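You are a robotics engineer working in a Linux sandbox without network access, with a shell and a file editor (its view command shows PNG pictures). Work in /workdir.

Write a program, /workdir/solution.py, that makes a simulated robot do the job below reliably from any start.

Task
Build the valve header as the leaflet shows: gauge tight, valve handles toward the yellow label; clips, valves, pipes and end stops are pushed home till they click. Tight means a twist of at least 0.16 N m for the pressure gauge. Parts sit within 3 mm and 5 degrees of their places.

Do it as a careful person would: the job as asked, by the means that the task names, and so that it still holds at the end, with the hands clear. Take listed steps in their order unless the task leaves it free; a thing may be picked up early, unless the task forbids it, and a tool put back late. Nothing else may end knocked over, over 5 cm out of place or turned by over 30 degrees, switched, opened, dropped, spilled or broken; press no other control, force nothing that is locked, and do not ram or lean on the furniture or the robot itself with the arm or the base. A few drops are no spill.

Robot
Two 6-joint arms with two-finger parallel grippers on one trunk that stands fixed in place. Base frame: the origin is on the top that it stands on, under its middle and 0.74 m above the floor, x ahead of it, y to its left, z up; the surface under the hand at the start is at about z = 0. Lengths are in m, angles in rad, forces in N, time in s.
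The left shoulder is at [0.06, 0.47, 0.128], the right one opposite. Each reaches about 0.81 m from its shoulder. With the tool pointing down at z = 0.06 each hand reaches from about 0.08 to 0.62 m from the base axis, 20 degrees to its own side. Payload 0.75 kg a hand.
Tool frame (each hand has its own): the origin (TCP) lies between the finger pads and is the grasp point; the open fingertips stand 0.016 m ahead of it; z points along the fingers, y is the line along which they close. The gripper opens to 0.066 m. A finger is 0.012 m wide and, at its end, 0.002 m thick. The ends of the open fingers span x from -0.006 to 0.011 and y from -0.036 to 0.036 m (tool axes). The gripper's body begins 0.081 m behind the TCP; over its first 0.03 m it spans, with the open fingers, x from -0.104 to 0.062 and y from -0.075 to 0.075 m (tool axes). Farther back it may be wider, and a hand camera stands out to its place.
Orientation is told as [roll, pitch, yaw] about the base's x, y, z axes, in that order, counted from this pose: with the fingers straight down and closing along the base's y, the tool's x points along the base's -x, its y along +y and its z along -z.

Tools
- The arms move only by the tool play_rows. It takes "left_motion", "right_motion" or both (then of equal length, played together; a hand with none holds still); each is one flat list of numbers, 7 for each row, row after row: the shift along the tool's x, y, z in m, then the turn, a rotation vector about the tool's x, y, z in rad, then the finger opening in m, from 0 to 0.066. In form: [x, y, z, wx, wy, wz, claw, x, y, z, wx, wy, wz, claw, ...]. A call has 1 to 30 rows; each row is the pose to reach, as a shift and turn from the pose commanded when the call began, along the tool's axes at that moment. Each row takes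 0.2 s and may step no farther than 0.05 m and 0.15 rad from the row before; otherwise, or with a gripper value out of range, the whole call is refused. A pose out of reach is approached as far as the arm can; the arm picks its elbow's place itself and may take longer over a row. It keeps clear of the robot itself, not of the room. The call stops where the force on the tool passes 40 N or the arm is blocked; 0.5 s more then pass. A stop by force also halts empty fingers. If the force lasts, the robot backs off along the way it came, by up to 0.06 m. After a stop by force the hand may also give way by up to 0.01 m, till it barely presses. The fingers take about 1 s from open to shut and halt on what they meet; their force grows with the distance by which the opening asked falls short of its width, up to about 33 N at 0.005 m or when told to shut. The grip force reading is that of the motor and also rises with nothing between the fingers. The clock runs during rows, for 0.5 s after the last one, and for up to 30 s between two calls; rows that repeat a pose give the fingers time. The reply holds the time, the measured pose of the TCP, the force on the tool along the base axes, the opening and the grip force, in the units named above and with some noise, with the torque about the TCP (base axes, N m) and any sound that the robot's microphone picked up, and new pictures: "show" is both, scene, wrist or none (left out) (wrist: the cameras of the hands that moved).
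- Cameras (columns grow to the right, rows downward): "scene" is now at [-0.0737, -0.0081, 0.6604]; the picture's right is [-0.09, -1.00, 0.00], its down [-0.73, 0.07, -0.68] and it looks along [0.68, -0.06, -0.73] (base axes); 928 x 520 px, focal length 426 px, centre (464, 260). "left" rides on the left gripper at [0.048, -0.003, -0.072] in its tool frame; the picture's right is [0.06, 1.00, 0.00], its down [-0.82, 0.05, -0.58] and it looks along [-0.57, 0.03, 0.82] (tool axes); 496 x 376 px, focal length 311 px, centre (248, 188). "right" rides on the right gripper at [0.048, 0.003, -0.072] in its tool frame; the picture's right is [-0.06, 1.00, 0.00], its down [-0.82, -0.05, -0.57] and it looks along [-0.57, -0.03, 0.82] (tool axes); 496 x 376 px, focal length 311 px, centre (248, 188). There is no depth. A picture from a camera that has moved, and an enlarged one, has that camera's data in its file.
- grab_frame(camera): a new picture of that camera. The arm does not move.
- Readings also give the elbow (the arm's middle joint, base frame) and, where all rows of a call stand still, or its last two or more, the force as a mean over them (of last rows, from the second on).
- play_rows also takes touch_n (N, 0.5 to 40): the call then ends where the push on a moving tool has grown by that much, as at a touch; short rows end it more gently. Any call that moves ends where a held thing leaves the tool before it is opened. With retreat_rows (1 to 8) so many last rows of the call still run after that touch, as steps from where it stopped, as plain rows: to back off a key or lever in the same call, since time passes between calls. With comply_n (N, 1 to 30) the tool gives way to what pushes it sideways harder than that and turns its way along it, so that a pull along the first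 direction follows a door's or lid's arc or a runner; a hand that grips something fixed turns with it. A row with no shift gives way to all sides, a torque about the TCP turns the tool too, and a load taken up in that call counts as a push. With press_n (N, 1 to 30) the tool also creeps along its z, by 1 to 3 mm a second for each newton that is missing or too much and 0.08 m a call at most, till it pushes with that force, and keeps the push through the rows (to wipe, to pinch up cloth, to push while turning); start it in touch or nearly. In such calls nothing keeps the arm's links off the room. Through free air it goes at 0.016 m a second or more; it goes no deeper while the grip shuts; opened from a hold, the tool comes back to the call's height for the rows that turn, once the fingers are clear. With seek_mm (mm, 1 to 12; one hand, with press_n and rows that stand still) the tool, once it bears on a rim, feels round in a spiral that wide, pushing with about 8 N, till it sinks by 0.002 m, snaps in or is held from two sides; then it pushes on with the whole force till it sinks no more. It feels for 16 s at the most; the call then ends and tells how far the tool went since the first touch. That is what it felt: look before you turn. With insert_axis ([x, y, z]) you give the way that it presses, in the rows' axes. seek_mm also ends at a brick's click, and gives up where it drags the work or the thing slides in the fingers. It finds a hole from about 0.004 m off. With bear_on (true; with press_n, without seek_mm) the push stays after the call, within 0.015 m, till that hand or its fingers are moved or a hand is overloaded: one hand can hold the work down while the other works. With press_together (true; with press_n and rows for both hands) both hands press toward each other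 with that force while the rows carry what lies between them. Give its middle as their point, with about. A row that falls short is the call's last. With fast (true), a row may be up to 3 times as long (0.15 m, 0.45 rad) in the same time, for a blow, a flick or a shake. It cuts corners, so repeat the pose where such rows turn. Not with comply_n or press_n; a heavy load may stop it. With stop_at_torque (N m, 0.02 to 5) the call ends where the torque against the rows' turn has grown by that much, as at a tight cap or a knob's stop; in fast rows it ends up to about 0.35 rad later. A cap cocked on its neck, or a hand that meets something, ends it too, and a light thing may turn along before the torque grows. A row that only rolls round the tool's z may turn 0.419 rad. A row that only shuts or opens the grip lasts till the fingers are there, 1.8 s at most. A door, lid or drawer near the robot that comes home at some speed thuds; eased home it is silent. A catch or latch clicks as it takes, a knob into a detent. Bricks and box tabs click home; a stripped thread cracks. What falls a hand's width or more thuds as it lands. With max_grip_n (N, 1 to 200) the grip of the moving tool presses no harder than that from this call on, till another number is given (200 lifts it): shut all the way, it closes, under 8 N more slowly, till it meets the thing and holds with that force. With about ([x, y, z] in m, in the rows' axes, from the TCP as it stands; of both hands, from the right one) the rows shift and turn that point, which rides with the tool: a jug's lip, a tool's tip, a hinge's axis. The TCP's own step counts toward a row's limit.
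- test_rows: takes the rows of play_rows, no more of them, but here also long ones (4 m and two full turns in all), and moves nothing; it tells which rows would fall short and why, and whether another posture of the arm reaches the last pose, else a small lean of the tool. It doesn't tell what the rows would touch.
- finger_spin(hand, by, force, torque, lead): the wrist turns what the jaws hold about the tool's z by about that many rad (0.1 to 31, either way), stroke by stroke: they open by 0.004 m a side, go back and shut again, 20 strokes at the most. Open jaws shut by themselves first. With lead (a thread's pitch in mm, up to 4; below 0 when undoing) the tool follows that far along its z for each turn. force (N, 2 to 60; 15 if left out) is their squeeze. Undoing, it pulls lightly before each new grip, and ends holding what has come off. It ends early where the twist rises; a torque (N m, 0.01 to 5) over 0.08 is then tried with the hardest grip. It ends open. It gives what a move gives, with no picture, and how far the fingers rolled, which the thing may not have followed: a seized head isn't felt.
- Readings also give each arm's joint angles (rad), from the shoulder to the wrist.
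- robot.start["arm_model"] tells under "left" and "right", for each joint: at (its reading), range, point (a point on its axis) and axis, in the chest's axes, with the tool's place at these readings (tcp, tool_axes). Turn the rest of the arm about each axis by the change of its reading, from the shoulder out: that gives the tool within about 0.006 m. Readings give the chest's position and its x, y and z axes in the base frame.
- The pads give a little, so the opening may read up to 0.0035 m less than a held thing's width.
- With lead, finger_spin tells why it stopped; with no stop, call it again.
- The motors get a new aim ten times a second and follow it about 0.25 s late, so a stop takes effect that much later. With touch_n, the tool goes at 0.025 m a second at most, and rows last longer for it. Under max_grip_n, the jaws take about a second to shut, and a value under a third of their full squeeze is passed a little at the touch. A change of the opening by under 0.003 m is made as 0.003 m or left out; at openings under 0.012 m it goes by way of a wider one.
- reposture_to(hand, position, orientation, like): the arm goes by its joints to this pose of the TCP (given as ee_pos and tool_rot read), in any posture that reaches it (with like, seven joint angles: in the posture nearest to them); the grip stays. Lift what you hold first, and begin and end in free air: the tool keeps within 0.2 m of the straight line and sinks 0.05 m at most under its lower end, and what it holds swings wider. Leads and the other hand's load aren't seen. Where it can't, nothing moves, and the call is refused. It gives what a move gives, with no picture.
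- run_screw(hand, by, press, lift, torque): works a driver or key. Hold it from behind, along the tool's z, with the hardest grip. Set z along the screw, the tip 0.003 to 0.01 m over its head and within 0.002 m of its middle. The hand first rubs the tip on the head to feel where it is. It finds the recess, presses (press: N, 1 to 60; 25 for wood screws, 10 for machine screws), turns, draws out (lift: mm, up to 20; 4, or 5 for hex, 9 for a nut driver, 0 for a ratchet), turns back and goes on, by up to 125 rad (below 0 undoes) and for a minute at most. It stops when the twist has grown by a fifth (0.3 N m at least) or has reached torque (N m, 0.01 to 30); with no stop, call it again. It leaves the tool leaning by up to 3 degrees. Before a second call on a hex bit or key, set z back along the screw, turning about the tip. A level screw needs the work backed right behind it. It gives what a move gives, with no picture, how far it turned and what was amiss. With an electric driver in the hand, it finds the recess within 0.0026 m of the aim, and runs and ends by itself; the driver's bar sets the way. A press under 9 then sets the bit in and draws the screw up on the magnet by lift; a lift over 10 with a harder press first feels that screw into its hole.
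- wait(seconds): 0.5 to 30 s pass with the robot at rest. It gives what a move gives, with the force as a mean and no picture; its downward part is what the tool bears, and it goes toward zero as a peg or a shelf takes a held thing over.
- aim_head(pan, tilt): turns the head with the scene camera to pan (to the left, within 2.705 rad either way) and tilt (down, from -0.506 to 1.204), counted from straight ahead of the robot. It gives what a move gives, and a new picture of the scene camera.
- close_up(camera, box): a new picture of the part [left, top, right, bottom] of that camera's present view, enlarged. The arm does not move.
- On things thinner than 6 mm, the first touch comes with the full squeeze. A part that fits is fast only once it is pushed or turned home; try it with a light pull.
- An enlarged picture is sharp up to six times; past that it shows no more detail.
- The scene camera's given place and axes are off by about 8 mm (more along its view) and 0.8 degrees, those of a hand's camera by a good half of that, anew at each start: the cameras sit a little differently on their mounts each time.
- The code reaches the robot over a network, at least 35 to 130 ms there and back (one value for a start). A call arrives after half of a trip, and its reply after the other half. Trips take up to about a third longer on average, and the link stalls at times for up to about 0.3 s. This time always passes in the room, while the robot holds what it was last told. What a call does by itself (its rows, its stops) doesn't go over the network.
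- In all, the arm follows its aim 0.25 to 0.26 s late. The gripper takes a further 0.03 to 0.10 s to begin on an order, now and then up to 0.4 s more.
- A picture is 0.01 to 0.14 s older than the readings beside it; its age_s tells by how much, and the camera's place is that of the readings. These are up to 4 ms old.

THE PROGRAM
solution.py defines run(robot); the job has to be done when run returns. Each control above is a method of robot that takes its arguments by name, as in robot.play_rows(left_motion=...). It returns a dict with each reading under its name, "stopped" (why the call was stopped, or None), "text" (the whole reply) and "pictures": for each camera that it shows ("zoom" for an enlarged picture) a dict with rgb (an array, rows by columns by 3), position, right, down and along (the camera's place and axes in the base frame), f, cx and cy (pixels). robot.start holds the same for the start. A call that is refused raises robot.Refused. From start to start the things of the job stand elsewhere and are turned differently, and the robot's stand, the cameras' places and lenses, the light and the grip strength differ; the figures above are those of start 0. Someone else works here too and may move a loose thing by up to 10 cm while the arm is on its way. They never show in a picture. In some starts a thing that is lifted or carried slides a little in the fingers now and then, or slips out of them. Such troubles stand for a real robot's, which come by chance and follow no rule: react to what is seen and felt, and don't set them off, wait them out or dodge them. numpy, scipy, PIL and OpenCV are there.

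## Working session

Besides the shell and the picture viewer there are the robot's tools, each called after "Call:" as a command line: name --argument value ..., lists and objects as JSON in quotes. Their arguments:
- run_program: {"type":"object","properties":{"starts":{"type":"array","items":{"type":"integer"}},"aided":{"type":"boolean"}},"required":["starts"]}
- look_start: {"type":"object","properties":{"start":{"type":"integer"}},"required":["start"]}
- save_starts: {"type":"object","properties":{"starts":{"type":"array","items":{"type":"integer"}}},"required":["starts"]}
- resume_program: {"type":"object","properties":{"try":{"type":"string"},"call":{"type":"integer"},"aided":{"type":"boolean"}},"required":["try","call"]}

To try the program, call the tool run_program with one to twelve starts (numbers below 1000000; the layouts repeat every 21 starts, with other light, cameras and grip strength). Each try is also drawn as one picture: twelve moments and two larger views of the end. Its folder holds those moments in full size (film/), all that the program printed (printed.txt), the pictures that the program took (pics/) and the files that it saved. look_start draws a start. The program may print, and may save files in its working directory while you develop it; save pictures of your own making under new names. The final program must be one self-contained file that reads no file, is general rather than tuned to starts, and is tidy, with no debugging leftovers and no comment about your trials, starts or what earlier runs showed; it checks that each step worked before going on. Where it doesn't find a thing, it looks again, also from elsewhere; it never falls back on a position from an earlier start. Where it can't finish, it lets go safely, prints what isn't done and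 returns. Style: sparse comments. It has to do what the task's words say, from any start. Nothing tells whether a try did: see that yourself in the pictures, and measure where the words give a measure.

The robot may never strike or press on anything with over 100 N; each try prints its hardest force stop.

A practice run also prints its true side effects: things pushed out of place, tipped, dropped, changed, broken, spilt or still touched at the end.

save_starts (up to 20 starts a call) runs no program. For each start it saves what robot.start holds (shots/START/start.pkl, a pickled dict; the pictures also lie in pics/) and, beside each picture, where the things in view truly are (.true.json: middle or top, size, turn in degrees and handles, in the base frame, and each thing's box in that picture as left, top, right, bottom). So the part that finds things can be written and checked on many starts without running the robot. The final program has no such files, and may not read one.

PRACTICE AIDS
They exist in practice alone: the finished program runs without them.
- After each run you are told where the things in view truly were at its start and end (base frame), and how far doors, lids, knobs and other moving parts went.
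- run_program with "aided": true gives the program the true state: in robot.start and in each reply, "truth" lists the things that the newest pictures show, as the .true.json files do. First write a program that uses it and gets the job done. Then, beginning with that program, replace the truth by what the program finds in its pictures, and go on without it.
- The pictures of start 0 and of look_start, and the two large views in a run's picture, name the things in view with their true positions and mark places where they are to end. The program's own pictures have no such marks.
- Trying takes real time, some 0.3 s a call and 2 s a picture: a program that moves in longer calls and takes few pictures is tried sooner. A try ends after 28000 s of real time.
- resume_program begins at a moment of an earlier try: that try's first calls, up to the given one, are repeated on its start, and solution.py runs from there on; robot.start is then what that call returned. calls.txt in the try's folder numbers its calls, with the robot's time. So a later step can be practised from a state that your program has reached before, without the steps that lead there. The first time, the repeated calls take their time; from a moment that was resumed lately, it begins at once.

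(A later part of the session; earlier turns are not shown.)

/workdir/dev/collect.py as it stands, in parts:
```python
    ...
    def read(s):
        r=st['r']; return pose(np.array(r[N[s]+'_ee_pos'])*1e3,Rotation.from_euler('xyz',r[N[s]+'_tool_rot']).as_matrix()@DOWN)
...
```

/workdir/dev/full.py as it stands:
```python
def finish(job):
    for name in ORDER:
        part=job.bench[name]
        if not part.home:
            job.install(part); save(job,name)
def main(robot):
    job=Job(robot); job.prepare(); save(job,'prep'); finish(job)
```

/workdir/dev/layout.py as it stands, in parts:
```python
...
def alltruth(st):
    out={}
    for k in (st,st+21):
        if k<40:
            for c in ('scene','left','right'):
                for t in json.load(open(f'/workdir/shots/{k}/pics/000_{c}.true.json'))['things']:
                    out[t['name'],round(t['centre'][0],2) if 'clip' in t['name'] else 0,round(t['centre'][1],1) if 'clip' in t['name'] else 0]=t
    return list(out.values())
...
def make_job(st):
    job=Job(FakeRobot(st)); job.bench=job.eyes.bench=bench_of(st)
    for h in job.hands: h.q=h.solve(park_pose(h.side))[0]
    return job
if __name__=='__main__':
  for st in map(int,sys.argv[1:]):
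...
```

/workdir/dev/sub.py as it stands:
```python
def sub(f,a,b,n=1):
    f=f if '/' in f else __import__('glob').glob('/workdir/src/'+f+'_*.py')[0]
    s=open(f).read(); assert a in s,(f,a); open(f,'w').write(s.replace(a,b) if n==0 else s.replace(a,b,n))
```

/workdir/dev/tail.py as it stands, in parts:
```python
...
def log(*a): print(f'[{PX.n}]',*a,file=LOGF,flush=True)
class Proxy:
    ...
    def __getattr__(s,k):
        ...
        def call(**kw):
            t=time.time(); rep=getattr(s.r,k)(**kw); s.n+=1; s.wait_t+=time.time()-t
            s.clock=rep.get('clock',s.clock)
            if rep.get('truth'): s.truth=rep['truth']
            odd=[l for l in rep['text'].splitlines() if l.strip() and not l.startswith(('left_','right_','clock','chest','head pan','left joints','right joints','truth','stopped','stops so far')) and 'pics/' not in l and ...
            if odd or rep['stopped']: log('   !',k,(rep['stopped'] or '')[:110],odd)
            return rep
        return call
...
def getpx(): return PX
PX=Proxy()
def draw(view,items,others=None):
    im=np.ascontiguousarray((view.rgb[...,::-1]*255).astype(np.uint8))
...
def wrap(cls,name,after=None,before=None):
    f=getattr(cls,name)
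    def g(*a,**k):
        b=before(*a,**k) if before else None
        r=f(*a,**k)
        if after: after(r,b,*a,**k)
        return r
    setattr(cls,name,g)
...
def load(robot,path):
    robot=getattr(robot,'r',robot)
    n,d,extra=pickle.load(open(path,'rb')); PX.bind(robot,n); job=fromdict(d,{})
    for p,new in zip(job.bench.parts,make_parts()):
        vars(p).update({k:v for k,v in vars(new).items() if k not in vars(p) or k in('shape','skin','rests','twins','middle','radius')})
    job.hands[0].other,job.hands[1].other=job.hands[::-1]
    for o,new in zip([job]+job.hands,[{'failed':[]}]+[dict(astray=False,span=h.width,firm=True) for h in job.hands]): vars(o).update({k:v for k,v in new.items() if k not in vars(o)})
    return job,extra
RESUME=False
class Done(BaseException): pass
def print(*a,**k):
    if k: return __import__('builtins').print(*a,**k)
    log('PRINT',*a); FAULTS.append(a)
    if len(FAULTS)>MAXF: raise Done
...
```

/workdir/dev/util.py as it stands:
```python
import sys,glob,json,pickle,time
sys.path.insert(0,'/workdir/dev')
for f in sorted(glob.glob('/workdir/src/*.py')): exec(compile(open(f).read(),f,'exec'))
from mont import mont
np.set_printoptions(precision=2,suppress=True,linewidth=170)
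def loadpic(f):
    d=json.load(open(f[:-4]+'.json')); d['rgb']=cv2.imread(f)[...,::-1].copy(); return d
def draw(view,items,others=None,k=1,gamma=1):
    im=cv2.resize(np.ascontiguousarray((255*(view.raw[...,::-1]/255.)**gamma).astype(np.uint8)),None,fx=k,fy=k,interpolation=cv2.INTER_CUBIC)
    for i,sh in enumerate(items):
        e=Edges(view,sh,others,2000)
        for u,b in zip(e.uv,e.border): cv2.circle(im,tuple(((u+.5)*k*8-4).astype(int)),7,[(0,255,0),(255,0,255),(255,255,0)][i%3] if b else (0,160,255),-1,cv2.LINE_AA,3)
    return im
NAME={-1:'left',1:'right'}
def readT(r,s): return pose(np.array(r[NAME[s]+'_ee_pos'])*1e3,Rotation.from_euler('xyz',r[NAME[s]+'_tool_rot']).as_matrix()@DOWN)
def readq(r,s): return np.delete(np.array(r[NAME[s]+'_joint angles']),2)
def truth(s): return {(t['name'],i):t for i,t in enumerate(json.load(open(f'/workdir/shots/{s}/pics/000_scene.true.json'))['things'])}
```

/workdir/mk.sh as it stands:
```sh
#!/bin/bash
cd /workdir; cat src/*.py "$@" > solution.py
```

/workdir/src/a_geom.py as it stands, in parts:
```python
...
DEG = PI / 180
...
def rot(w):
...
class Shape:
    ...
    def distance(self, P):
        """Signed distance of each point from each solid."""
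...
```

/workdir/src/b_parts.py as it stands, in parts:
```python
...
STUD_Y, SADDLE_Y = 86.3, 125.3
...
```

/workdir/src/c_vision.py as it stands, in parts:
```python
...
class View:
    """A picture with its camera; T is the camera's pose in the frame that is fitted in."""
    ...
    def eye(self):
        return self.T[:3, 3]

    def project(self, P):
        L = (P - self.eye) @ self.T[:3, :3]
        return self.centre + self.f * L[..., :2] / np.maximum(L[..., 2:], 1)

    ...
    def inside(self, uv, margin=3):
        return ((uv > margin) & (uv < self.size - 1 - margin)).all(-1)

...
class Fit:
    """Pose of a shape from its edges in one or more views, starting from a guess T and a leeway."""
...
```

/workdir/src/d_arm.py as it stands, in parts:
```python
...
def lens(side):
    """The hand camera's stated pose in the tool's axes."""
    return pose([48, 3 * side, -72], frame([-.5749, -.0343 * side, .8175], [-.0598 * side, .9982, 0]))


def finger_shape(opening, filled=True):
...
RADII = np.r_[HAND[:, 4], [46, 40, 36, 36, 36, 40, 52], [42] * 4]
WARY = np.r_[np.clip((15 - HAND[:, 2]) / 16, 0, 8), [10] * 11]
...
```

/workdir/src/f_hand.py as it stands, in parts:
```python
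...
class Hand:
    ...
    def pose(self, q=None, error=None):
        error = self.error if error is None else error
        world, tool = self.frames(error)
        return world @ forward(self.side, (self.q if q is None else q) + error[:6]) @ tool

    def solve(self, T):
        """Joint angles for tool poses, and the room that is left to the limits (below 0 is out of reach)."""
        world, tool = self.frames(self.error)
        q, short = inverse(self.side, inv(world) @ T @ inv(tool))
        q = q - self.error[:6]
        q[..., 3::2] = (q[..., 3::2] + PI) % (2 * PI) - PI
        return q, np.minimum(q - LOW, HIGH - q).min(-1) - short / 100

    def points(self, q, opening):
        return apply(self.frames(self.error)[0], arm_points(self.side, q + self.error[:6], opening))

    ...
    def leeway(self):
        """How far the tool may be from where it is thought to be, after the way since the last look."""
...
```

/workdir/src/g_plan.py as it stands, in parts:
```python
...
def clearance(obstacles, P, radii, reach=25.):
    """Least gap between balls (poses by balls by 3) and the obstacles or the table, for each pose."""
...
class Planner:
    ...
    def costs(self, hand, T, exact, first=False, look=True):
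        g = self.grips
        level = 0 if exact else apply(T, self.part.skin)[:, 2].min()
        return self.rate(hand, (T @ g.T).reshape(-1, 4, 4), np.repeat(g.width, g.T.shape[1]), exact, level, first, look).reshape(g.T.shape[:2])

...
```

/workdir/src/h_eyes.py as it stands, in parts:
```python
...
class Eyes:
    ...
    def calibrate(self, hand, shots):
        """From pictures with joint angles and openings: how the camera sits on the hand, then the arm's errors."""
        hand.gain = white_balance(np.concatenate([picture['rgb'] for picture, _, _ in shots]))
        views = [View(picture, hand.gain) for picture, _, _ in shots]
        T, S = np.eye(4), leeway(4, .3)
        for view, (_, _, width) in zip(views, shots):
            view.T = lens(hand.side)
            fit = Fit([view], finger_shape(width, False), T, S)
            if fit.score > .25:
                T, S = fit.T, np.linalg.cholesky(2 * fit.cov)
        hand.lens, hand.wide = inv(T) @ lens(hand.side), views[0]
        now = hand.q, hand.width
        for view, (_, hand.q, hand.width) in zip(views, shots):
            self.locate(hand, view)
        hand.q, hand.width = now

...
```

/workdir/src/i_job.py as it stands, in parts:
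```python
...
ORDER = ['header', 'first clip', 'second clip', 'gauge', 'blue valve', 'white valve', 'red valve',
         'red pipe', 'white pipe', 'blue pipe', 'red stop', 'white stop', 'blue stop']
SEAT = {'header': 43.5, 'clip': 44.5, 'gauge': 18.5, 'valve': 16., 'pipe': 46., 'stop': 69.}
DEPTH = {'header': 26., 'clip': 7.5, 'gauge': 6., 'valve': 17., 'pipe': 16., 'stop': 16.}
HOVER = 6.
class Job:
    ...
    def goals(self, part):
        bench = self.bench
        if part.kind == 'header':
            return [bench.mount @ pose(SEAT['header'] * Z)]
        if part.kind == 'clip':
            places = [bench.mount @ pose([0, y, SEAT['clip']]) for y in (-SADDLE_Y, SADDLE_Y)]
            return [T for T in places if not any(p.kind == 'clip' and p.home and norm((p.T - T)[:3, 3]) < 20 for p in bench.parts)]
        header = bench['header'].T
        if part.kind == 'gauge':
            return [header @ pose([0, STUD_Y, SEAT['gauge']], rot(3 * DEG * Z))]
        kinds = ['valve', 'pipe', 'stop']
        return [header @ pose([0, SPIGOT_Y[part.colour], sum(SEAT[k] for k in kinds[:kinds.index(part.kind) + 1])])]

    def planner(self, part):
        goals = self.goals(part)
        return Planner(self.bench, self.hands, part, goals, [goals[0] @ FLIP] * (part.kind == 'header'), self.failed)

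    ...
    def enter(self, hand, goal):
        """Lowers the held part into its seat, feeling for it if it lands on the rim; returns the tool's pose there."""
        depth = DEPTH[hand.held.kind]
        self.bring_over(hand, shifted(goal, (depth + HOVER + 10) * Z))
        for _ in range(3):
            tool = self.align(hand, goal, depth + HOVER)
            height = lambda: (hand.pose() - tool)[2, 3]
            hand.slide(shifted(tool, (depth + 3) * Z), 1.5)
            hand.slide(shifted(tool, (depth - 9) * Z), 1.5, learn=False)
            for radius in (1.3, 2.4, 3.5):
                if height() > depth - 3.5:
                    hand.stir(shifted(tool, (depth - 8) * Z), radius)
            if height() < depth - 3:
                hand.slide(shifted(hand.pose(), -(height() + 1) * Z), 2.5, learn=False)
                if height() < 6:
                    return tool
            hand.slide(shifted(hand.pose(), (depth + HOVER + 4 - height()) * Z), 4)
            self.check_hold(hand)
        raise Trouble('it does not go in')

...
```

View /workdir/view/a.png

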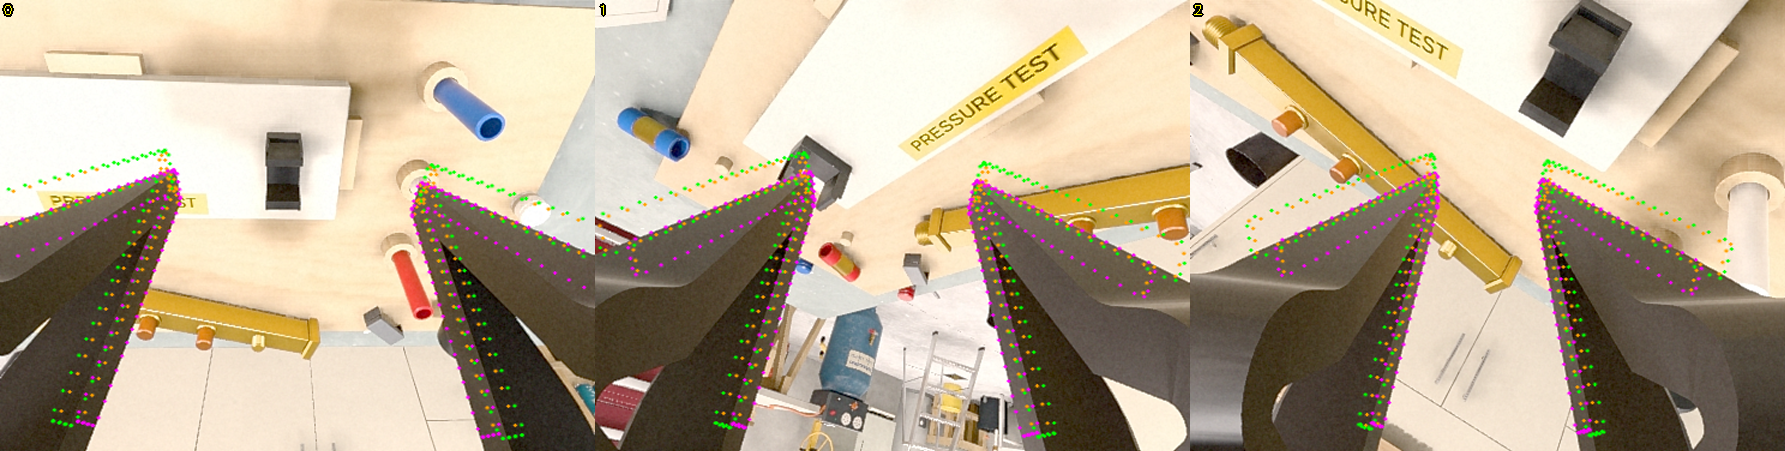

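```bash
cd /workdir && cat > dev/t.py <<'E'
exec(open('/workdir/dev/util.py').read())
rows=[]
for st in range(40):
    p=loadpic(f'shots/{st}/pics/000_scene.png'); v=View(p); im=p['rgb'].astype(float)
    th=json.load(open(f'shots/{st}/pics/000_scene.true.json'))['things']
    m=[t for t in th if 'mount' in t['name']][0]; my=m['centre'][1]*1e3
    def col(Ps):
        uv=v.project(np.array(Ps,float)).round().astype(int); uv=uv[v.inside(uv)]
        c=np.concatenate([im[y-2:y+3,x-2:x+3].reshape(-1,3) for x,y in uv]); return np.median(c,0)
    table=col([(x,y,0) for x in (270,285) for y in range(-300,300,40)])
    wood=col([(x,y+my,14) for x in (335,345) for y in range(-200,200,40) if abs(y)>50])
    white=col([(x,y+my,30) for x in (385,395) for y in range(-80,80,20)])
    cl=[]
    for t in th:
        if 'clip' in t['name']:
            l,tp,r,b=t['box']; x,y=(l+r)//2,(tp+b)//2-1; c=np.median(im[y-1:y+2,x-1:x+2].reshape(-1,3),0)
            if c[1]>55 and c[0]<c[1]*1.1: cl.append(c)
    clip=np.mean(cl,0) if cl else np.full(3,np.nan)
    f=lambda c:'%3.0f %.3f %.3f'%(c[1],c[0]/c[1],c[2]/c[1])
    rows.append((table,wood,white,clip))
    if st<22: print(st,'table',f(table),'| wood',f(wood),'| white',f(white),'| clip',f(clip),'| wood/table',f(wood/table*100),'| clip/table',f(clip/table*100))
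R=np.array(rows); C=np.log(R[...,[0,2]]/R[...,1:2])
for i,n in enumerate('table wood white clip'.split()): print(n,np.exp(np.nanmean(C[:,i],0)).round(3).tolist(),np.nanstd(C[:,i],0).round(3).tolist(),'rel table',np.nanstd(C[:,i]-C[:,0],0).round(3).tolist(),'rel wood',np.nanstd(C[:,i]-C[:,1],0).round(3).tolist())
E
python3 dev/t.py
```

```text
0 table 185 0.914 0.951 | wood 193 1.124 0.759 | white 255 1.000 0.949 | clip 137 0.949 0.993 | wood/table 104 1.231 0.798 | clip/table  74 1.039 1.043
1 table  74 0.993 0.832 | wood 220 1.114 0.791 | white 255 1.000 1.000 | clip 144 0.955 1.028 | wood/table 295 1.121 0.950 | clip/table 193 0.961 1.235
2 table 188 0.904 0.973 | wood 160 1.125 0.744 | white 254 0.976 0.957 | clip  85 0.941 0.965 | wood/table  85 1.244 0.764 | clip/table  45 1.041 0.991
3 table 154 0.932 0.968 | wood 138 1.152 0.960 | white 222 1.009 0.941 | clip 122 0.959 1.004 | wood/table  89 1.236 0.992 | clip/table  79 1.029 1.038Traceback (most recent call last):
  File "/workdir/dev/t.py", line 16, in <module>
    l,tp,r,b=t['box']; x,y=(l+r)//2,(tp+b)//2-1; c=np.median(im[y-1:y+2,x-1:x+2].reshape(-1,3),0)
             ~^^^^^^^
KeyError: 'box'
```

```bash
cd /workdir && grep -n "pics/" runs/035_start18/printed.txt | head -3; python3 - <<'E'
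exec(open('dev/sub.py').read())
sub('i',"return [header @ pose([0, STUD_Y, SEAT['gauge']], rot(3 * DEG * Z))]","return [header @ pose([0, STUD_Y, SEAT['gauge']])]")
sub('i',"if height() > depth - 3.5:","if height() > depth - 2.7:")
sub('i',"""            if height() < depth - 3:
""","""            if height() < depth - 2.7:
""")
sub('i',"if height() < 6:","if height() < min(depth - 2.7, 11):")
sub('h',"""        T, S = np.eye(4), leeway(4, .3)
        for view, (_, _, width) in zip(views, shots):
            view.T = lens(hand.side)
            fit = Fit([view], finger_shape(width, False), T, S)
            if fit.score > .25:
                T, S = fit.T, np.linalg.cholesky(2 * fit.cov)
""","""        fingers = [finger_shape(width, False) for _, _, width in shots]
        for view in views:
            view.T = lens(hand.side)
        shifts = [Fit([view], shape, np.eye(4), leeway(5, .2)).T[:3, 3] for view, shape in zip(views, fingers)]
        T, S = pose(np.median(shifts, 0)), leeway(1.5, .3)
        for view, shape in zip(views, fingers):
            fit = Fit([view], shape, T, S, search=False)
            T, S = fit.T, np.linalg.cholesky(2 * fit.cov)
""")
s=open('dev/tail.py').read()
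s=s.replace("""            if rep.get('truth'): s.truth=rep['truth']
""","""            if rep.get('truth'): s.truth=rep['truth']
            for cam,pic in (rep.get('pictures') or {}).items():
                name=f'p{s.n:04d}_{cam}.png'; cv2.imwrite(name,np.ascontiguousarray(pic['rgb'][...,::-1]),[cv2.IMWRITE_PNG_COMPRESSION,1]); pic['file']=name; PICS.append({a:b for a,b in pic.items() if a!='rgb'})
""")
s=s.replace("PX=Proxy()\n","PX=Proxy(); PICS=[]\n")
s=s.replace("RESUME=False\n","""EPI=open('episodes.pkl','wb'); JOB=[]; DEPTH_=[0]
wrap(View,'__init__',lambda r,b,s,pic,gain=1.:setattr(s,'src',({a:b for a,b in pic.items() if a!='rgb'},gain)))
def light(job):
    b=job.bench; cam=lambda v:v and dict(T=v.T,f=v.f,centre=v.centre,size=v.size)
    return dict(board=b.board,mount=b.mount,clutter=[c.arrays for c in b.clutter],parts=[{k:v for k,v in vars(p).items() if k in('T','home','lead')} for p in b.parts],
      hands=[dict({k:v for k,v in vars(h).items() if k not in('robot','other','reply','wide','held')},held=h.held and h.held.name,wide=cam(getattr(h,'wide',None))) for h in job.hands],
      eyes=dict({k:v for k,v in vars(job.eyes).items() if k not in ('robot','bench','hands','wide')},wide=cam(getattr(job.eyes,'wide',None))))
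def enc(a):
    if isinstance(a,View): return ('View',a.src,a.T)
    if isinstance(a,Part): return ('Part',a.name)
    if isinstance(a,Hand): return ('Hand',a.name)
    if isinstance(a,Shape): return ('Shape',a.arrays)
    if isinstance(a,dict): return ('Pic',{k:v for k,v in a.items() if k!='rgb'})
    if isinstance(a,(list,tuple)): return ('List',[enc(x) for x in a])
    return ('',a)
def record(name):
    f=getattr(Eyes,name)
    def g(s,*a,**k):
        if DEPTH_[0]: return f(s,*a,**k)
        head=pickle.dumps((light(JOB[0]),[enc(x) for x in a],{n:enc(x) for n,x in k.items()})); i=len(PICS); DEPTH_[0]=1
        try: return f(s,*a,**k)
        finally: DEPTH_[0]=0; pickle.dump(dict(name=name,n=PX.n,head=head,pics=PICS[i:],truth=PX.truth),EPI); EPI.flush()
    setattr(Eyes,name,g)
for name in ('find_bench','calibrate','locate','spot','ends','check_grip','held_pose','inspect','survey'): record(name)
wrap(Job,'__init__',lambda r,b,s,*a:JOB.append(s))
""")
s=s.replace("    return job,extra\n","    JOB.append(job)\n    return job,extra\n")
open('dev/tail.py','w').write(s)
E
cat > dev/x.py <<'E'
def main(robot):
    job,_=load(robot,'/workdir/runs/035_start0/state571.pkl'); finish(job)
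E
./mk.sh dev/tail.py dev/full.py dev/x.py; df -h /workdir | tail -1; du -sh runs
```

```text
/dev/vda        252G  2.9G   79G   4% /
1.4G	runs
```

Call:
resume_program --try "035_start0" --call 571 --aided true

```text
start 0: the program ran to its end; ended at 1452 s after 281 calls; force stops 0; side effects: none; picture: runs/036_start0/film.png
truly, at the start (base frame, m): brass header middle [0.575, 0.041, 0.039], turned 90.0 degrees; saddle clip middle [0.558, -0.192, 0.024], turned -107.0 degrees; saddle clip middle [0.611, 0.258, 0.024], turned -19.0 degrees; pressure gauge middle [0.6, 0.36, 0.049], turned 90.0 degrees; red push-fit valve middle [0.599, -0.235, 0.024], turned 164.0 degrees; white push-fit valve middle [0.632, -0.054, 0.024], turned 69.0 degrees; blue push-fit valve middle [0.293, -0.196, 0.01], turned 173.0 degrees; red pipe length middle [0.52, 0.285, 0.057], turned 90.0 degrees; white pipe length middle [0.445, 0.285, 0.057], turned 90.0 degrees; blue pipe length middle [0.37, 0.285, 0.057], turned 90.0 degrees; red end stop middle [0.478, -0.335, 0.011], turned 102.0 degrees; white end stop middle [0.522, 0.369, 0.025], turned 15.0 degrees; blue end stop middle [0.482, -0.27, 0.025], turned -21.0 degrees; leaflet middle [0.168, -0.022, 0.133], turned 92.0 degrees; header mount middle [0.425, 0.05, 0.042], turned 90.0 degrees; valve header board middle [0.485, 0.05, 0.016], turned 90.0 degrees
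truly, at the end (base frame, m): brass header middle [0.425, 0.039, 0.066], turned 90.0 degrees; saddle clip middle [0.425, -0.076, 0.068], turned -90.0 degrees; saddle clip middle [0.426, 0.174, 0.068], turned 90.0 degrees; pressure gauge middle [0.426, 0.134, 0.107], turned 93.0 degrees; red push-fit valve middle [0.432, -0.029, 0.105], turned 91.0 degrees; white push-fit valve middle [0.432, 0.026, 0.105], turned 90.0 degrees; blue push-fit valve middle [0.433, 0.08, 0.105], turned 89.0 degrees; red pipe length middle [0.425, -0.029, 0.16], turned 105.0 degrees; white pipe length middle [0.425, 0.026, 0.16], turned 135.0 degrees; blue pipe length middle [0.426, 0.08, 0.16], turned 105.0 degrees; red end stop middle [0.425, -0.029, 0.198], turned 147.0 degrees; white end stop middle [0.425, 0.026, 0.198], turned -91.0 degrees; blue end stop middle [0.426, 0.08, 0.198], turned 127.0 degrees; scrap tray middle [0.3, 0.495, 0.013], turned 90.0 degrees
```

```bash
cd /workdir; W=120 dev/S 036 60; grep -E "bear|held" runs/036_start0/log.txt | cut -c1-170 | tail -58
```

```text
== 036_start0
[571] plan red valve right w 37.3 firm True cost 14.8 z [ 0.5  2.5 -9.7] at [ 591.3 -245.1   25.5] 3s
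[582]  put False [ 429.9 -449.4   12. ] z [-0.6  2.5 -9.7] 5s
[590] plan red valve right w 37.3 firm True cost 9.2 z [ 1.3 -4.8 -8.7] at [ 421.9 -417.3   11.8] 5s
[600]  put False [ 422. -420.    0.] z [-2.6  8.3 -5. ] 5s
[608] plan red valve right w 37.3 firm True cost 0.2 z [-1.  -3.6 -9.3] at [ 420.1 -419.    30.8] 0s
[618]  put True [416.  -34.5  73.5] z [ 1.   3.7 -9.2] 0s
[637] SAVED red valve 637 t=1126 real=1208 robot=111
[637] plan red pipe left w 16 firm True cost 0.9 z [-1.8 -6.8 -7.1] at [512.2 276.9  56.4] 1s
[647]  put True [416.  -34.5 119.5] z [ 0.  -7.2 -6.9] 0s
[670] SAVED red pipe 670 t=1171 real=1264 robot=162
[670] plan white pipe left w 16 firm True cost 0.5 z [-3.9 -3.9 -8.3] at [438.4 278.3  56.5] 1s
[680]  put True [416.5  20.5 119.5] z [ 0.1 -5.6 -8.3] 0s
[692]     seek 1.3 [-0.3  1.  -1.2][0.  0.2 0.2] F [-7.5  6.  -4.8]
[702] SAVED white pipe 702 t=1220 real=1326 robot=220
[702] plan blue pipe left w 16 firm True cost 0.2 z [-1.  -3.6 -9.3] at [362.6 279.   56.5] 1s
[712]  put True [417.   75.5 119.5] z [-0.2 -3.7 -9.3] 0s
[732] SAVED blue pipe 732 t=1260 real=1374 robot=264
[732] plan red stop right w 24 firm True cost 1.6 z [ 4.7 -2.7 -8.4] at [ 465.8 -343.    10.6] 0s
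[742]  put True [416.  -34.5 188.5] z [ 5.7  1.4 -8.1] 0s
[766] SAVED red stop 766 t=1311 real=1438 robot=322
[766] plan white stop left w 24 firm True cost 1.0 z [-0.   5.6 -8.3] at [516.6 361.8  24.5] 1s
[776]  put True [416.5  20.5 188.5] z [ 5.8 -1.7 -7.9] 0s
[800] SAVED white stop 800 t=1364 real=1506 robot=382
[800] plan blue stop right w 24 firm True cost 5.5 z [ 1.8  6.8 -7.1] at [ 470.4 -277.8   24.6] 0s
[810]  put False [ 480.  -360.    -0.5] z [ 2.7  5.  -8.2] 1s
[818] plan blue stop right w 24 firm True cost 6.1 z [ 0.1 -7.  -7.1] at [ 480.3 -359.1   11.5] 0s
[828]  put True [417.   75.5 188.5] z [ 1.9  6.9 -7. ] 0s
[852] SAVED blue stop 852 t=1452 real=1605 robot=464
[852] END t=1452 real=1605 robot=464
[588]     bear 0 [0.  1.  0.2][ 0.2  0.1 -0.1] F [-1.9  0.2 -0.8] snap
[606]     bear 0 [0.1 0.  0.1][ 0.  -0.  -0.1] F [ 2.  -0.3 -1.6] snap
[625]   held 0.39 off [-1.1  0.6 -0.5] tilt [ 0.5 -0.2] yaw -0.3 dgrip [ 0.1 -0.   0. ][-0.   0.1 -0.1] true[432. -29. 127.] 91.0 0
[629]     bear 7.0 [-0.  -0.1 -0.4][ 0.1 -0.  -0.1] F [ 6.   6.5 11.7] 
[630]     bear 14.793103448275863 [ 0.1  0.1 -1.4][ 0.   0.1 -0.1] F [ 5.4  4.6 17.7] 
[631]     bear 23.27586206896552 [-0.1 -1.1 -5.8][-0.5  0.4 -0.1] F [ 2.6  2.6 27. ] snap
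[632]     bear 0 [-0.4  0.   0.5][-0. -0. -0.] F [-5.  -3.1 -5.1] snap
[653]   held 0.31 off [ 1.3 -4.1  2.8] tilt [-0.9  2.5] yaw -0.7 dgrip [ 2.  -0.9  2. ][0.4 2.1 0.5] true[426. -32. 187.] 105.0 3
[656]   held 0.40 off [ 0.3  2.1 -3.3] tilt [ 0.3 -0.2] yaw -0.6 dgrip [-0.1 -0.3 -0.1][ 0.1 -0.1  0.1] true[426. -28. 182.] 105.0 0
[659]   held 0.37 off [1.1 0.1 0.1] tilt [-0.2  0.2] yaw -0.6 dgrip [-0.5 -0.4 -0.6][ 0.2 -0.5  0.2] true[426. -30. 185.] 105.0 0
[663]     bear 7.0 [-0.6 -0.2 -0.8][0.  0.2 0. ] F [ 4.9 -2.2 12.3] 
[664]     bear 14.379310344827587 [ 0.1  0.  -1.2][0.1 0.3 0.2] F [-1.2  3.9 19.6] snap
[665]     bear 0 [-0.3  0.1  0.3][ 0.1 -0.  -0.1] F [-8.5  7.1 -4.7] snap
[686]   held 0.32 off [ 1.2 -1.2 -1.6] tilt [-0.7  1.1] yaw -0.6 dgrip [-0.1 -0.   0.2][ 0. -0.  0.] true[425.  25. 184.] 134.0 1
[689]   held 0.33 off [ 0.4 -0.3 -0.5] tilt [-0.1  0.4] yaw -0.4 dgrip [-0.1 -0.  -0. ][ 0.  -0.1  0. ] true[425.  25. 185.] 134.0 1
[694]     bear 7.0 [-0.1  0.5 -0.3][ 0.1  0.  -0. ] F [-3.9  3.   9.2] 
[695]     bear 16.517241379310345 [ 0.7 -0.2 -0.6][ 0.   0.2 -0. ] F [ 5.8 -3.8 26.1] 
[696]     bear 19.20689655172414 [-0.4  0.4 -0.9][-0.  0. -0.] F [-4.4  3.  25.2] snap
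[697]     bear 0 [-0.1  0.1  0.4][ 0.1  0.1 -0.1] F [-5.5  4.1 -2.6] snap
[718]   held 0.49 off [-1.3  3.5 -3.1] tilt [-0.  -0.8] yaw -0.8 dgrip [-1.   0.2 -0.2][-0.2 -0.7 -0. ] true[424.  83. 182.] 104.0 1
[721]   held 0.50 off [-0.5  0.2 -1.8] tilt [ 0.3 -0. ] yaw -0.9 dgrip [ 1.1 -0.3  0.4][0.2 0.8 0. ] true[425.  81. 183.] 104.0 1
[725]     bear 7.0 [-0.1  0.1 -0.3][ 0.1 -0.   0. ] F [ 2.  -2.1  9.8] 
[726]     bear 16.10344827586207 [-0.2  0.2 -2. ][ 0.2  0.2 -0. ] F [ 3.3 -2.6 24.6] snap
[727]     bear 0 [-0.3  0.5  0.4][ 0.1  0.1 -0.1] F [-7.3  5.4 -8.4] snap
[748]   held 0.65 off [0.1 2.5 3.6] tilt [ 0.2 -0.5] yaw -0.6 dgrip [-0.1 -0.1 -0. ][ 0.3 -0.1  0.2] true[425. -29. 226.] 147.0 3
[751]   held 0.64 off [ 0.6  1.5 -2.7] tilt [ 0.5 -0.6] yaw -0.7 dgrip [-0.1 -0.2 -0.1][ 0.4 -0.4  0.3] true[426. -30. 219.] 147.0 3
[754]   held 0.64 off [0.2 0.4 1. ] tilt [-0.2 -0.5] yaw -0.4 dgrip [-0.  -0.2  0. ][ 0.5 -0.   0.4] true[425. -31. 223.] 147.0 3
[758]     bear 7.0 [-0.1  0.1 -0.5][-0.1  0.2 -0.1] F [-3.9 -6.7  6.5] 
[759]     bear 17.0 [-0.4  0.1 -1.9][-0.1  0.1 -0.4] F [ 3.4  5.5 25.2] snap
[760]     bear 0 [-0.9  0.1  0.2][ 0. -0. -0.] F [-4.5 -8.4 -6.2] snap
[782]   held 0.38 off [-1.  -0.6  2.4] tilt [1.9 0. ] yaw -0.4 dgrip [-0.4 -0.  -0.6][-0. -2. -0.] true[425.  25. 221.] -90.0 4
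[785]   held 0.51 off [ 2.7 -0.3 -0.4] tilt [-2.5  0.3] yaw -0.5 dgrip [ 0.5 -0.2  0.5][0.4 2.  0.3] true[428.  25. 219.] -90.0 6
[788]   held 0.40 off [ 0.1  0.6 -0.2] tilt [-0.3 -0.1] yaw -1.0 dgrip [-0.1 -0.  -0.1][ 0.1 -0.   0. ] true[426.  26. 219.] -91.0 4
[792]     bear 7.0 [-0.4  1.3 -4.5][0.7 0.3 0.2] F [ 1.9 -2.4  9.8] 
[793]     bear 16.10344827586207 [-0.7  0.7 -1.6][0.4 0.3 0. ] F [-0.5 -0.3 23.8] snap
[794]     bear 0 [-0.1  0.2  0.4][ 0.  -0.1 -0.1] F [ 0.2 -0.2 -0.7] snap
[816]     bear 0 [-0.  -0.   0.1][-0.  0.  0.] F [ 1.3 -0.4 -0.8] snap
[835]   held 0.48 off [-0.2 -0.9  3.6] tilt [-0.1  0.4] yaw -0.3 dgrip [ 0.  0. -0.][ 0.1  0.4 -0.1] true[426.  80. 223.] 128.0 0
[838]   held 0.48 off [ 1.2 -0.3  4.7] tilt [-0.4 -0. ] yaw -0.6 dgrip [-0.1  0.   0.2][-0.1 -0.2  0.1] true[427.  81. 224.] 127.0 0
[841]   held 0.47 off [-0.   1.3  3.6] tilt [-0.2  0.3] yaw -0.5 dgrip [ 0.1 -0.  -0.2][ 0.1  0.3 -0.1] true[426.  83. 223.] 128.0 0
[845]     bear 7.0 [ 0.3 -0.1 -0.6][-0.1  0.2 -0.1] F [ 0.   0.  10.9] 
[846]     bear 15.344827586206897 [ 1.1 -0.4 -1.4][-0.1  0.  -0.1] F [ 1.  -0.8 22.7] snap
[847]     bear 0 [-0.3  0.   0.3][-0.  -0.2  0. ] F [-1.7 -2.4 -1. ] snap
```

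View /workdir/runs/036_start0/film.png

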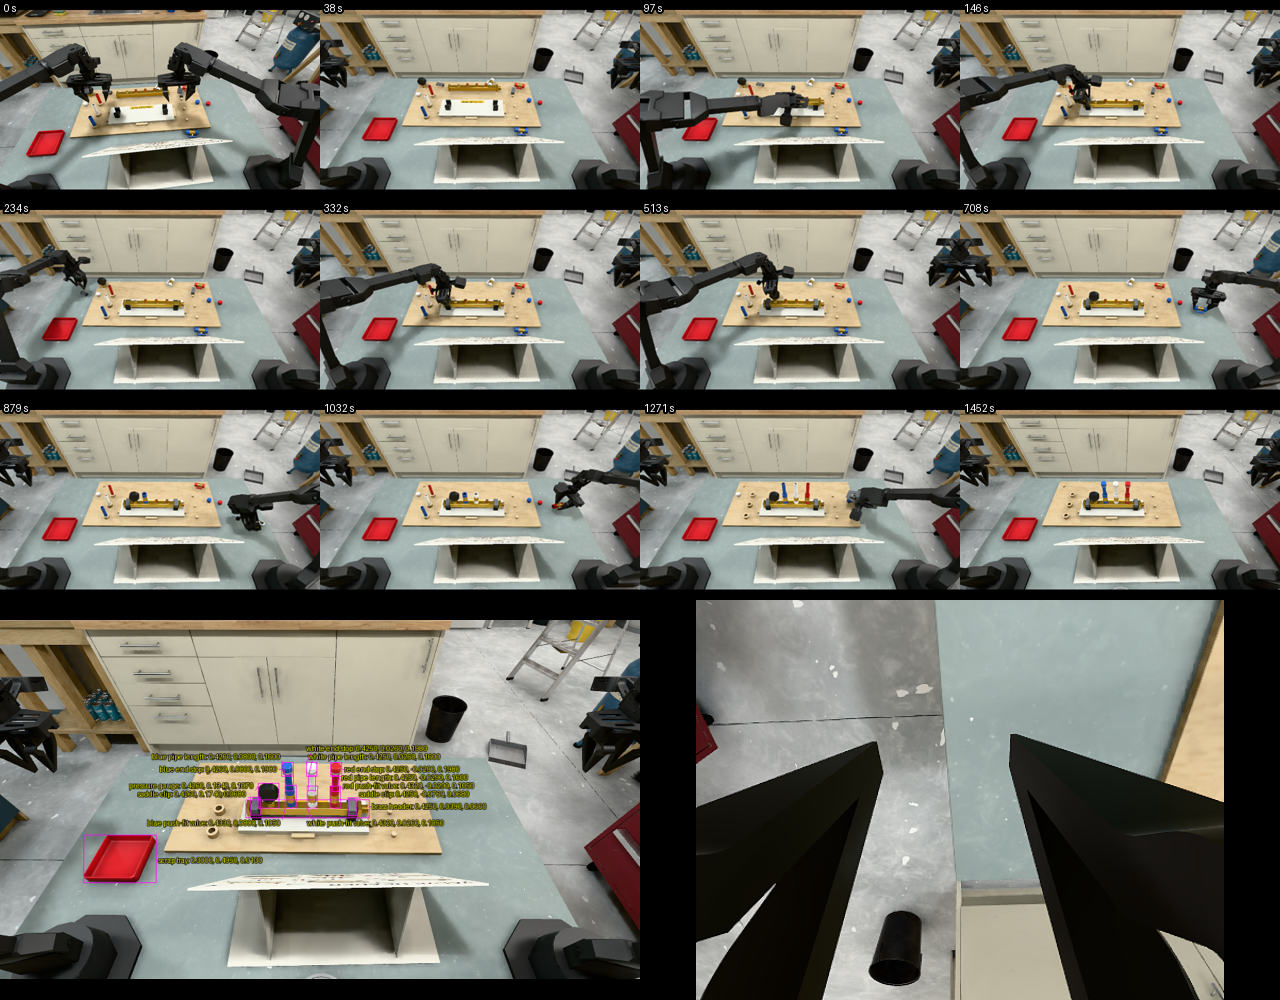

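```bash
cd /workdir && python3 - <<'E'
exec(open('dev/sub.py').read())
sub('i',"'valve': 16., 'pipe': 46., 'stop': 69.}","'valve': 16.5, 'pipe': 43.5, 'stop': 69.5}")
sub('i',"'valve': 17., 'pipe': 16., 'stop': 16.}","'valve': 16.5, 'pipe': 18.5, 'stop': 15.5}\nSUNK = {'header': 4.5, 'clip': 4.8, 'gauge': 3.3, 'valve': 11., 'pipe': 11., 'stop': 11.}")
sub('i',"if height() < min(depth - 2.7, 11):","if height() < SUNK[hand.held.kind]:")
E
cat > dev/t.py <<'E'
exec(open('/workdir/dev/layout.py').read().split("if __name__")[0])
st=2
for n in ('red pipe','red stop'):
    job=make_job(st); b=job.bench; p=b[n]
    for m in ORDER[:ORDER.index(n)]: b[m].T=job.goals(b[m])[0]; b[m].home=True
    pl=job.planner(p); g=pl.grips
    first=np.array([pl.costs(h,p.T,True,True) for h in job.hands]).min(2)
    print(n,'first',np.isfinite(first).sum(1),'finish',np.isfinite(pl.finish).sum(1),'both',np.isfinite(first+pl.finish).sum(1))
    if n=='red pipe':
        for i in range(len(g.T)): print(g.T[i,0][:3,2],g.T[i,0][:3,0],'%.0f'%g.T[i,0][2,3],first[:,i],pl.finish[:,i]) if np.isfinite(np.r_[first[:,i],pl.finish[:,i]]).any() else 0
    else:
        h=job.hands[1]; tools=(p.T@g.T).reshape(-1,4,4); q,room=h.solve(tools); P=h.points(q,31)
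        gap_=clearance(pl.obstacles,P,RADII+WARY,6); s=np.minimum(room*40,gap_)
        for i in np.argsort(-s)[:6]:
            d=pl.obstacles.distance(P[i])-RADII-WARY; print(tools[i,:3,2],tools[i,:3,3],q[i],room[i].round(2),gap_[i].round(1),np.unravel_index(d.argmin(),d.shape))
print([ (t['name'],t['centre'],t['tilt']) for t in alltruth(2) if 'stop' in t['name']])
E
python3 dev/t.py
```

```text
red pipe first [28  0] finish [ 0 33] both [0 0]
[0.98 0.   0.2 ] [ 0.2   0.   -0.98] 57 [inf inf] [ inf 2.19]
[ 1.  0. -0.] [-0.  0. -1.] 58 [inf inf] [ inf 1.73]
[ 0.98  0.   -0.2 ] [-0.2   0.   -0.98] 59 [5.32  inf] [ inf 1.32]
[ 0.92  0.   -0.38] [-0.38  0.   -0.92] 60 [4.97  inf] [ inf 0.97]
[ 0.83  0.   -0.56] [-0.56  0.   -0.83] 61 [4.67  inf] [ inf 0.67]
[ 0.71  0.   -0.71] [-0.71  0.   -0.71] 62 [3.91  inf] [ inf 0.43]
[ 0.56  0.   -0.83] [-0.83  0.   -0.56] 62 [2.35  inf] [ inf 0.24]
[ 0.38  0.   -0.92] [-0.92  0.   -0.38] 63 [0.94  inf] [ inf 0.72]
[ 0.2   0.   -0.98] [-0.98  0.   -0.2 ] 62 [0.03  inf] [inf inf]
[ 0.  0. -1.] [-1.  0.  0.] 62 [ 0. inf] [inf inf]
[-0.2   0.   -0.98] [-0.98  0.    0.2 ] 61 [0.03  inf] [ inf 6.65]
[-0.38  0.   -0.92] [-0.92  0.    0.38] 60 [0.11  inf] [ inf 0.82]
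[-0.56  0.   -0.83] [-0.83  0.    0.56] 59 [0.24  inf] [ inf 0.24]
[-0.71  0.   -0.71] [-0.71  0.    0.71] 58 [0.43  inf] [ inf 0.43]
[-0.83  0.   -0.56] [-0.56  0.    0.83] 56 [0.67  inf] [ inf 0.67]
[-0.92  0.   -0.38] [-0.38  0.    0.92] 55 [inf inf] [ inf 0.97]
[-0.98  0.   -0.2 ] [-0.2   0.    0.98] 53 [inf inf] [ inf 1.32]
[-1.  0. -0.] [-0.  0.  1.] 52 [inf inf] [ inf 1.73]
[-0.98  0.    0.2 ] [0.2  0.   0.98] 51 [inf inf] [ inf 9.07]
[0.98 0.   0.2 ] [ 0.2   0.   -0.98] 72 [inf inf] [ inf 2.19]
[ 1.  0. -0.] [-0.  0. -1.] 73 [5.98  inf] [ inf 1.73]
[ 0.98  0.   -0.2 ] [-0.2   0.   -0.98] 74 [5.32  inf] [ inf 1.32]
[ 0.92  0.   -0.38] [-0.38  0.   -0.92] 75 [4.97  inf] [ inf 0.97]
[ 0.83  0.   -0.56] [-0.56  0.   -0.83] 76 [4.67  inf] [ inf 0.67]
[ 0.71  0.   -0.71] [-0.71  0.   -0.71] 77 [3.91  inf] [ inf 0.43]
[ 0.56  0.   -0.83] [-0.83  0.   -0.56] 77 [2.35  inf] [ inf 0.24]
[ 0.38  0.   -0.92] [-0.92  0.   -0.38] 78 [0.94  inf] [ inf 1.08]
[ 0.2   0.   -0.98] [-0.98  0.   -0.2 ] 77 [0.03  inf] [inf inf]
[ 0.  0. -1.] [-1.  0.  0.] 77 [ 0. inf] [inf inf]
[-0.2   0.   -0.98] [-0.98  0.    0.2 ] 76 [0.03  inf] [inf inf]
[-0.38  0.   -0.92] [-0.92  0.    0.38] 75 [0.11  inf] [inf 1.2]
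[-0.56  0.   -0.83] [-0.83  0.    0.56] 74 [0.24  inf] [ inf 0.24]
[-0.71  0.   -0.71] [-0.71  0.    0.71] 73 [0.43  inf] [ inf 0.43]
[-0.83  0.   -0.56] [-0.56  0.    0.83] 71 [0.67  inf] [ inf 0.67]
[-0.92  0.   -0.38] [-0.38  0.    0.92] 70 [5.22  inf] [ inf 0.97]
[-0.98  0.   -0.2 ] [-0.2   0.    0.98] 68 [inf inf] [ inf 1.32]
[-1.  0. -0.] [-0.  0.  1.] 67 [inf inf] [ inf 1.73]
[-0.98  0.    0.2 ] [0.2  0.   0.98] 66 [inf inf] [ inf 2.19]
red stop first [0 0] finish [ 0 32] both [0 0]
[ 0.56  0.44 -0.71] [667.54 -38.48  25.4 ] [ 0.61  1.27  0.28  0.06  0.81 -0.08] -0.17 0.7 (np.int64(0), np.int64(41))
[ 0.82  0.12 -0.56] [664.59 -36.04  24.11] [ 0.75  1.25  0.42 -0.78  0.75  1.  ] -0.06 -8.1 (np.int64(0), np.int64(74))
[ 0.5   0.66 -0.56] [667.5  -40.97  24.11] [ 0.53  1.12  0.69  0.73  0.5  -0.89] 0.07 -8.1 (np.int64(0), np.int64(74))
[ 0.77  0.32 -0.56] [665.12 -37.92  24.11] [ 0.68  1.09  0.75 -0.62  0.41  0.74] 0.1 -8.1 (np.int64(0), np.int64(74))
[ 0.66  0.51 -0.56] [666.11 -39.6   24.11] [ 0.6   1.06  0.81  0.17  0.3  -0.19] 0.08 -8.1 (np.int64(0), np.int64(74))
[ 0.56  0.44 -0.71] [669.77 -36.74  14.57] [ 0.61  1.33  0.2   0.05  0.83 -0.08] -0.27 -7.5 (np.int64(0), np.int64(44))
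[('red end stop', [0.672, -0.035, 0.011], 0), ('white end stop', [0.479, 0.416, 0.011], 0), ('blue end stop', [0.391, -0.297, 0.025], 0)]
```

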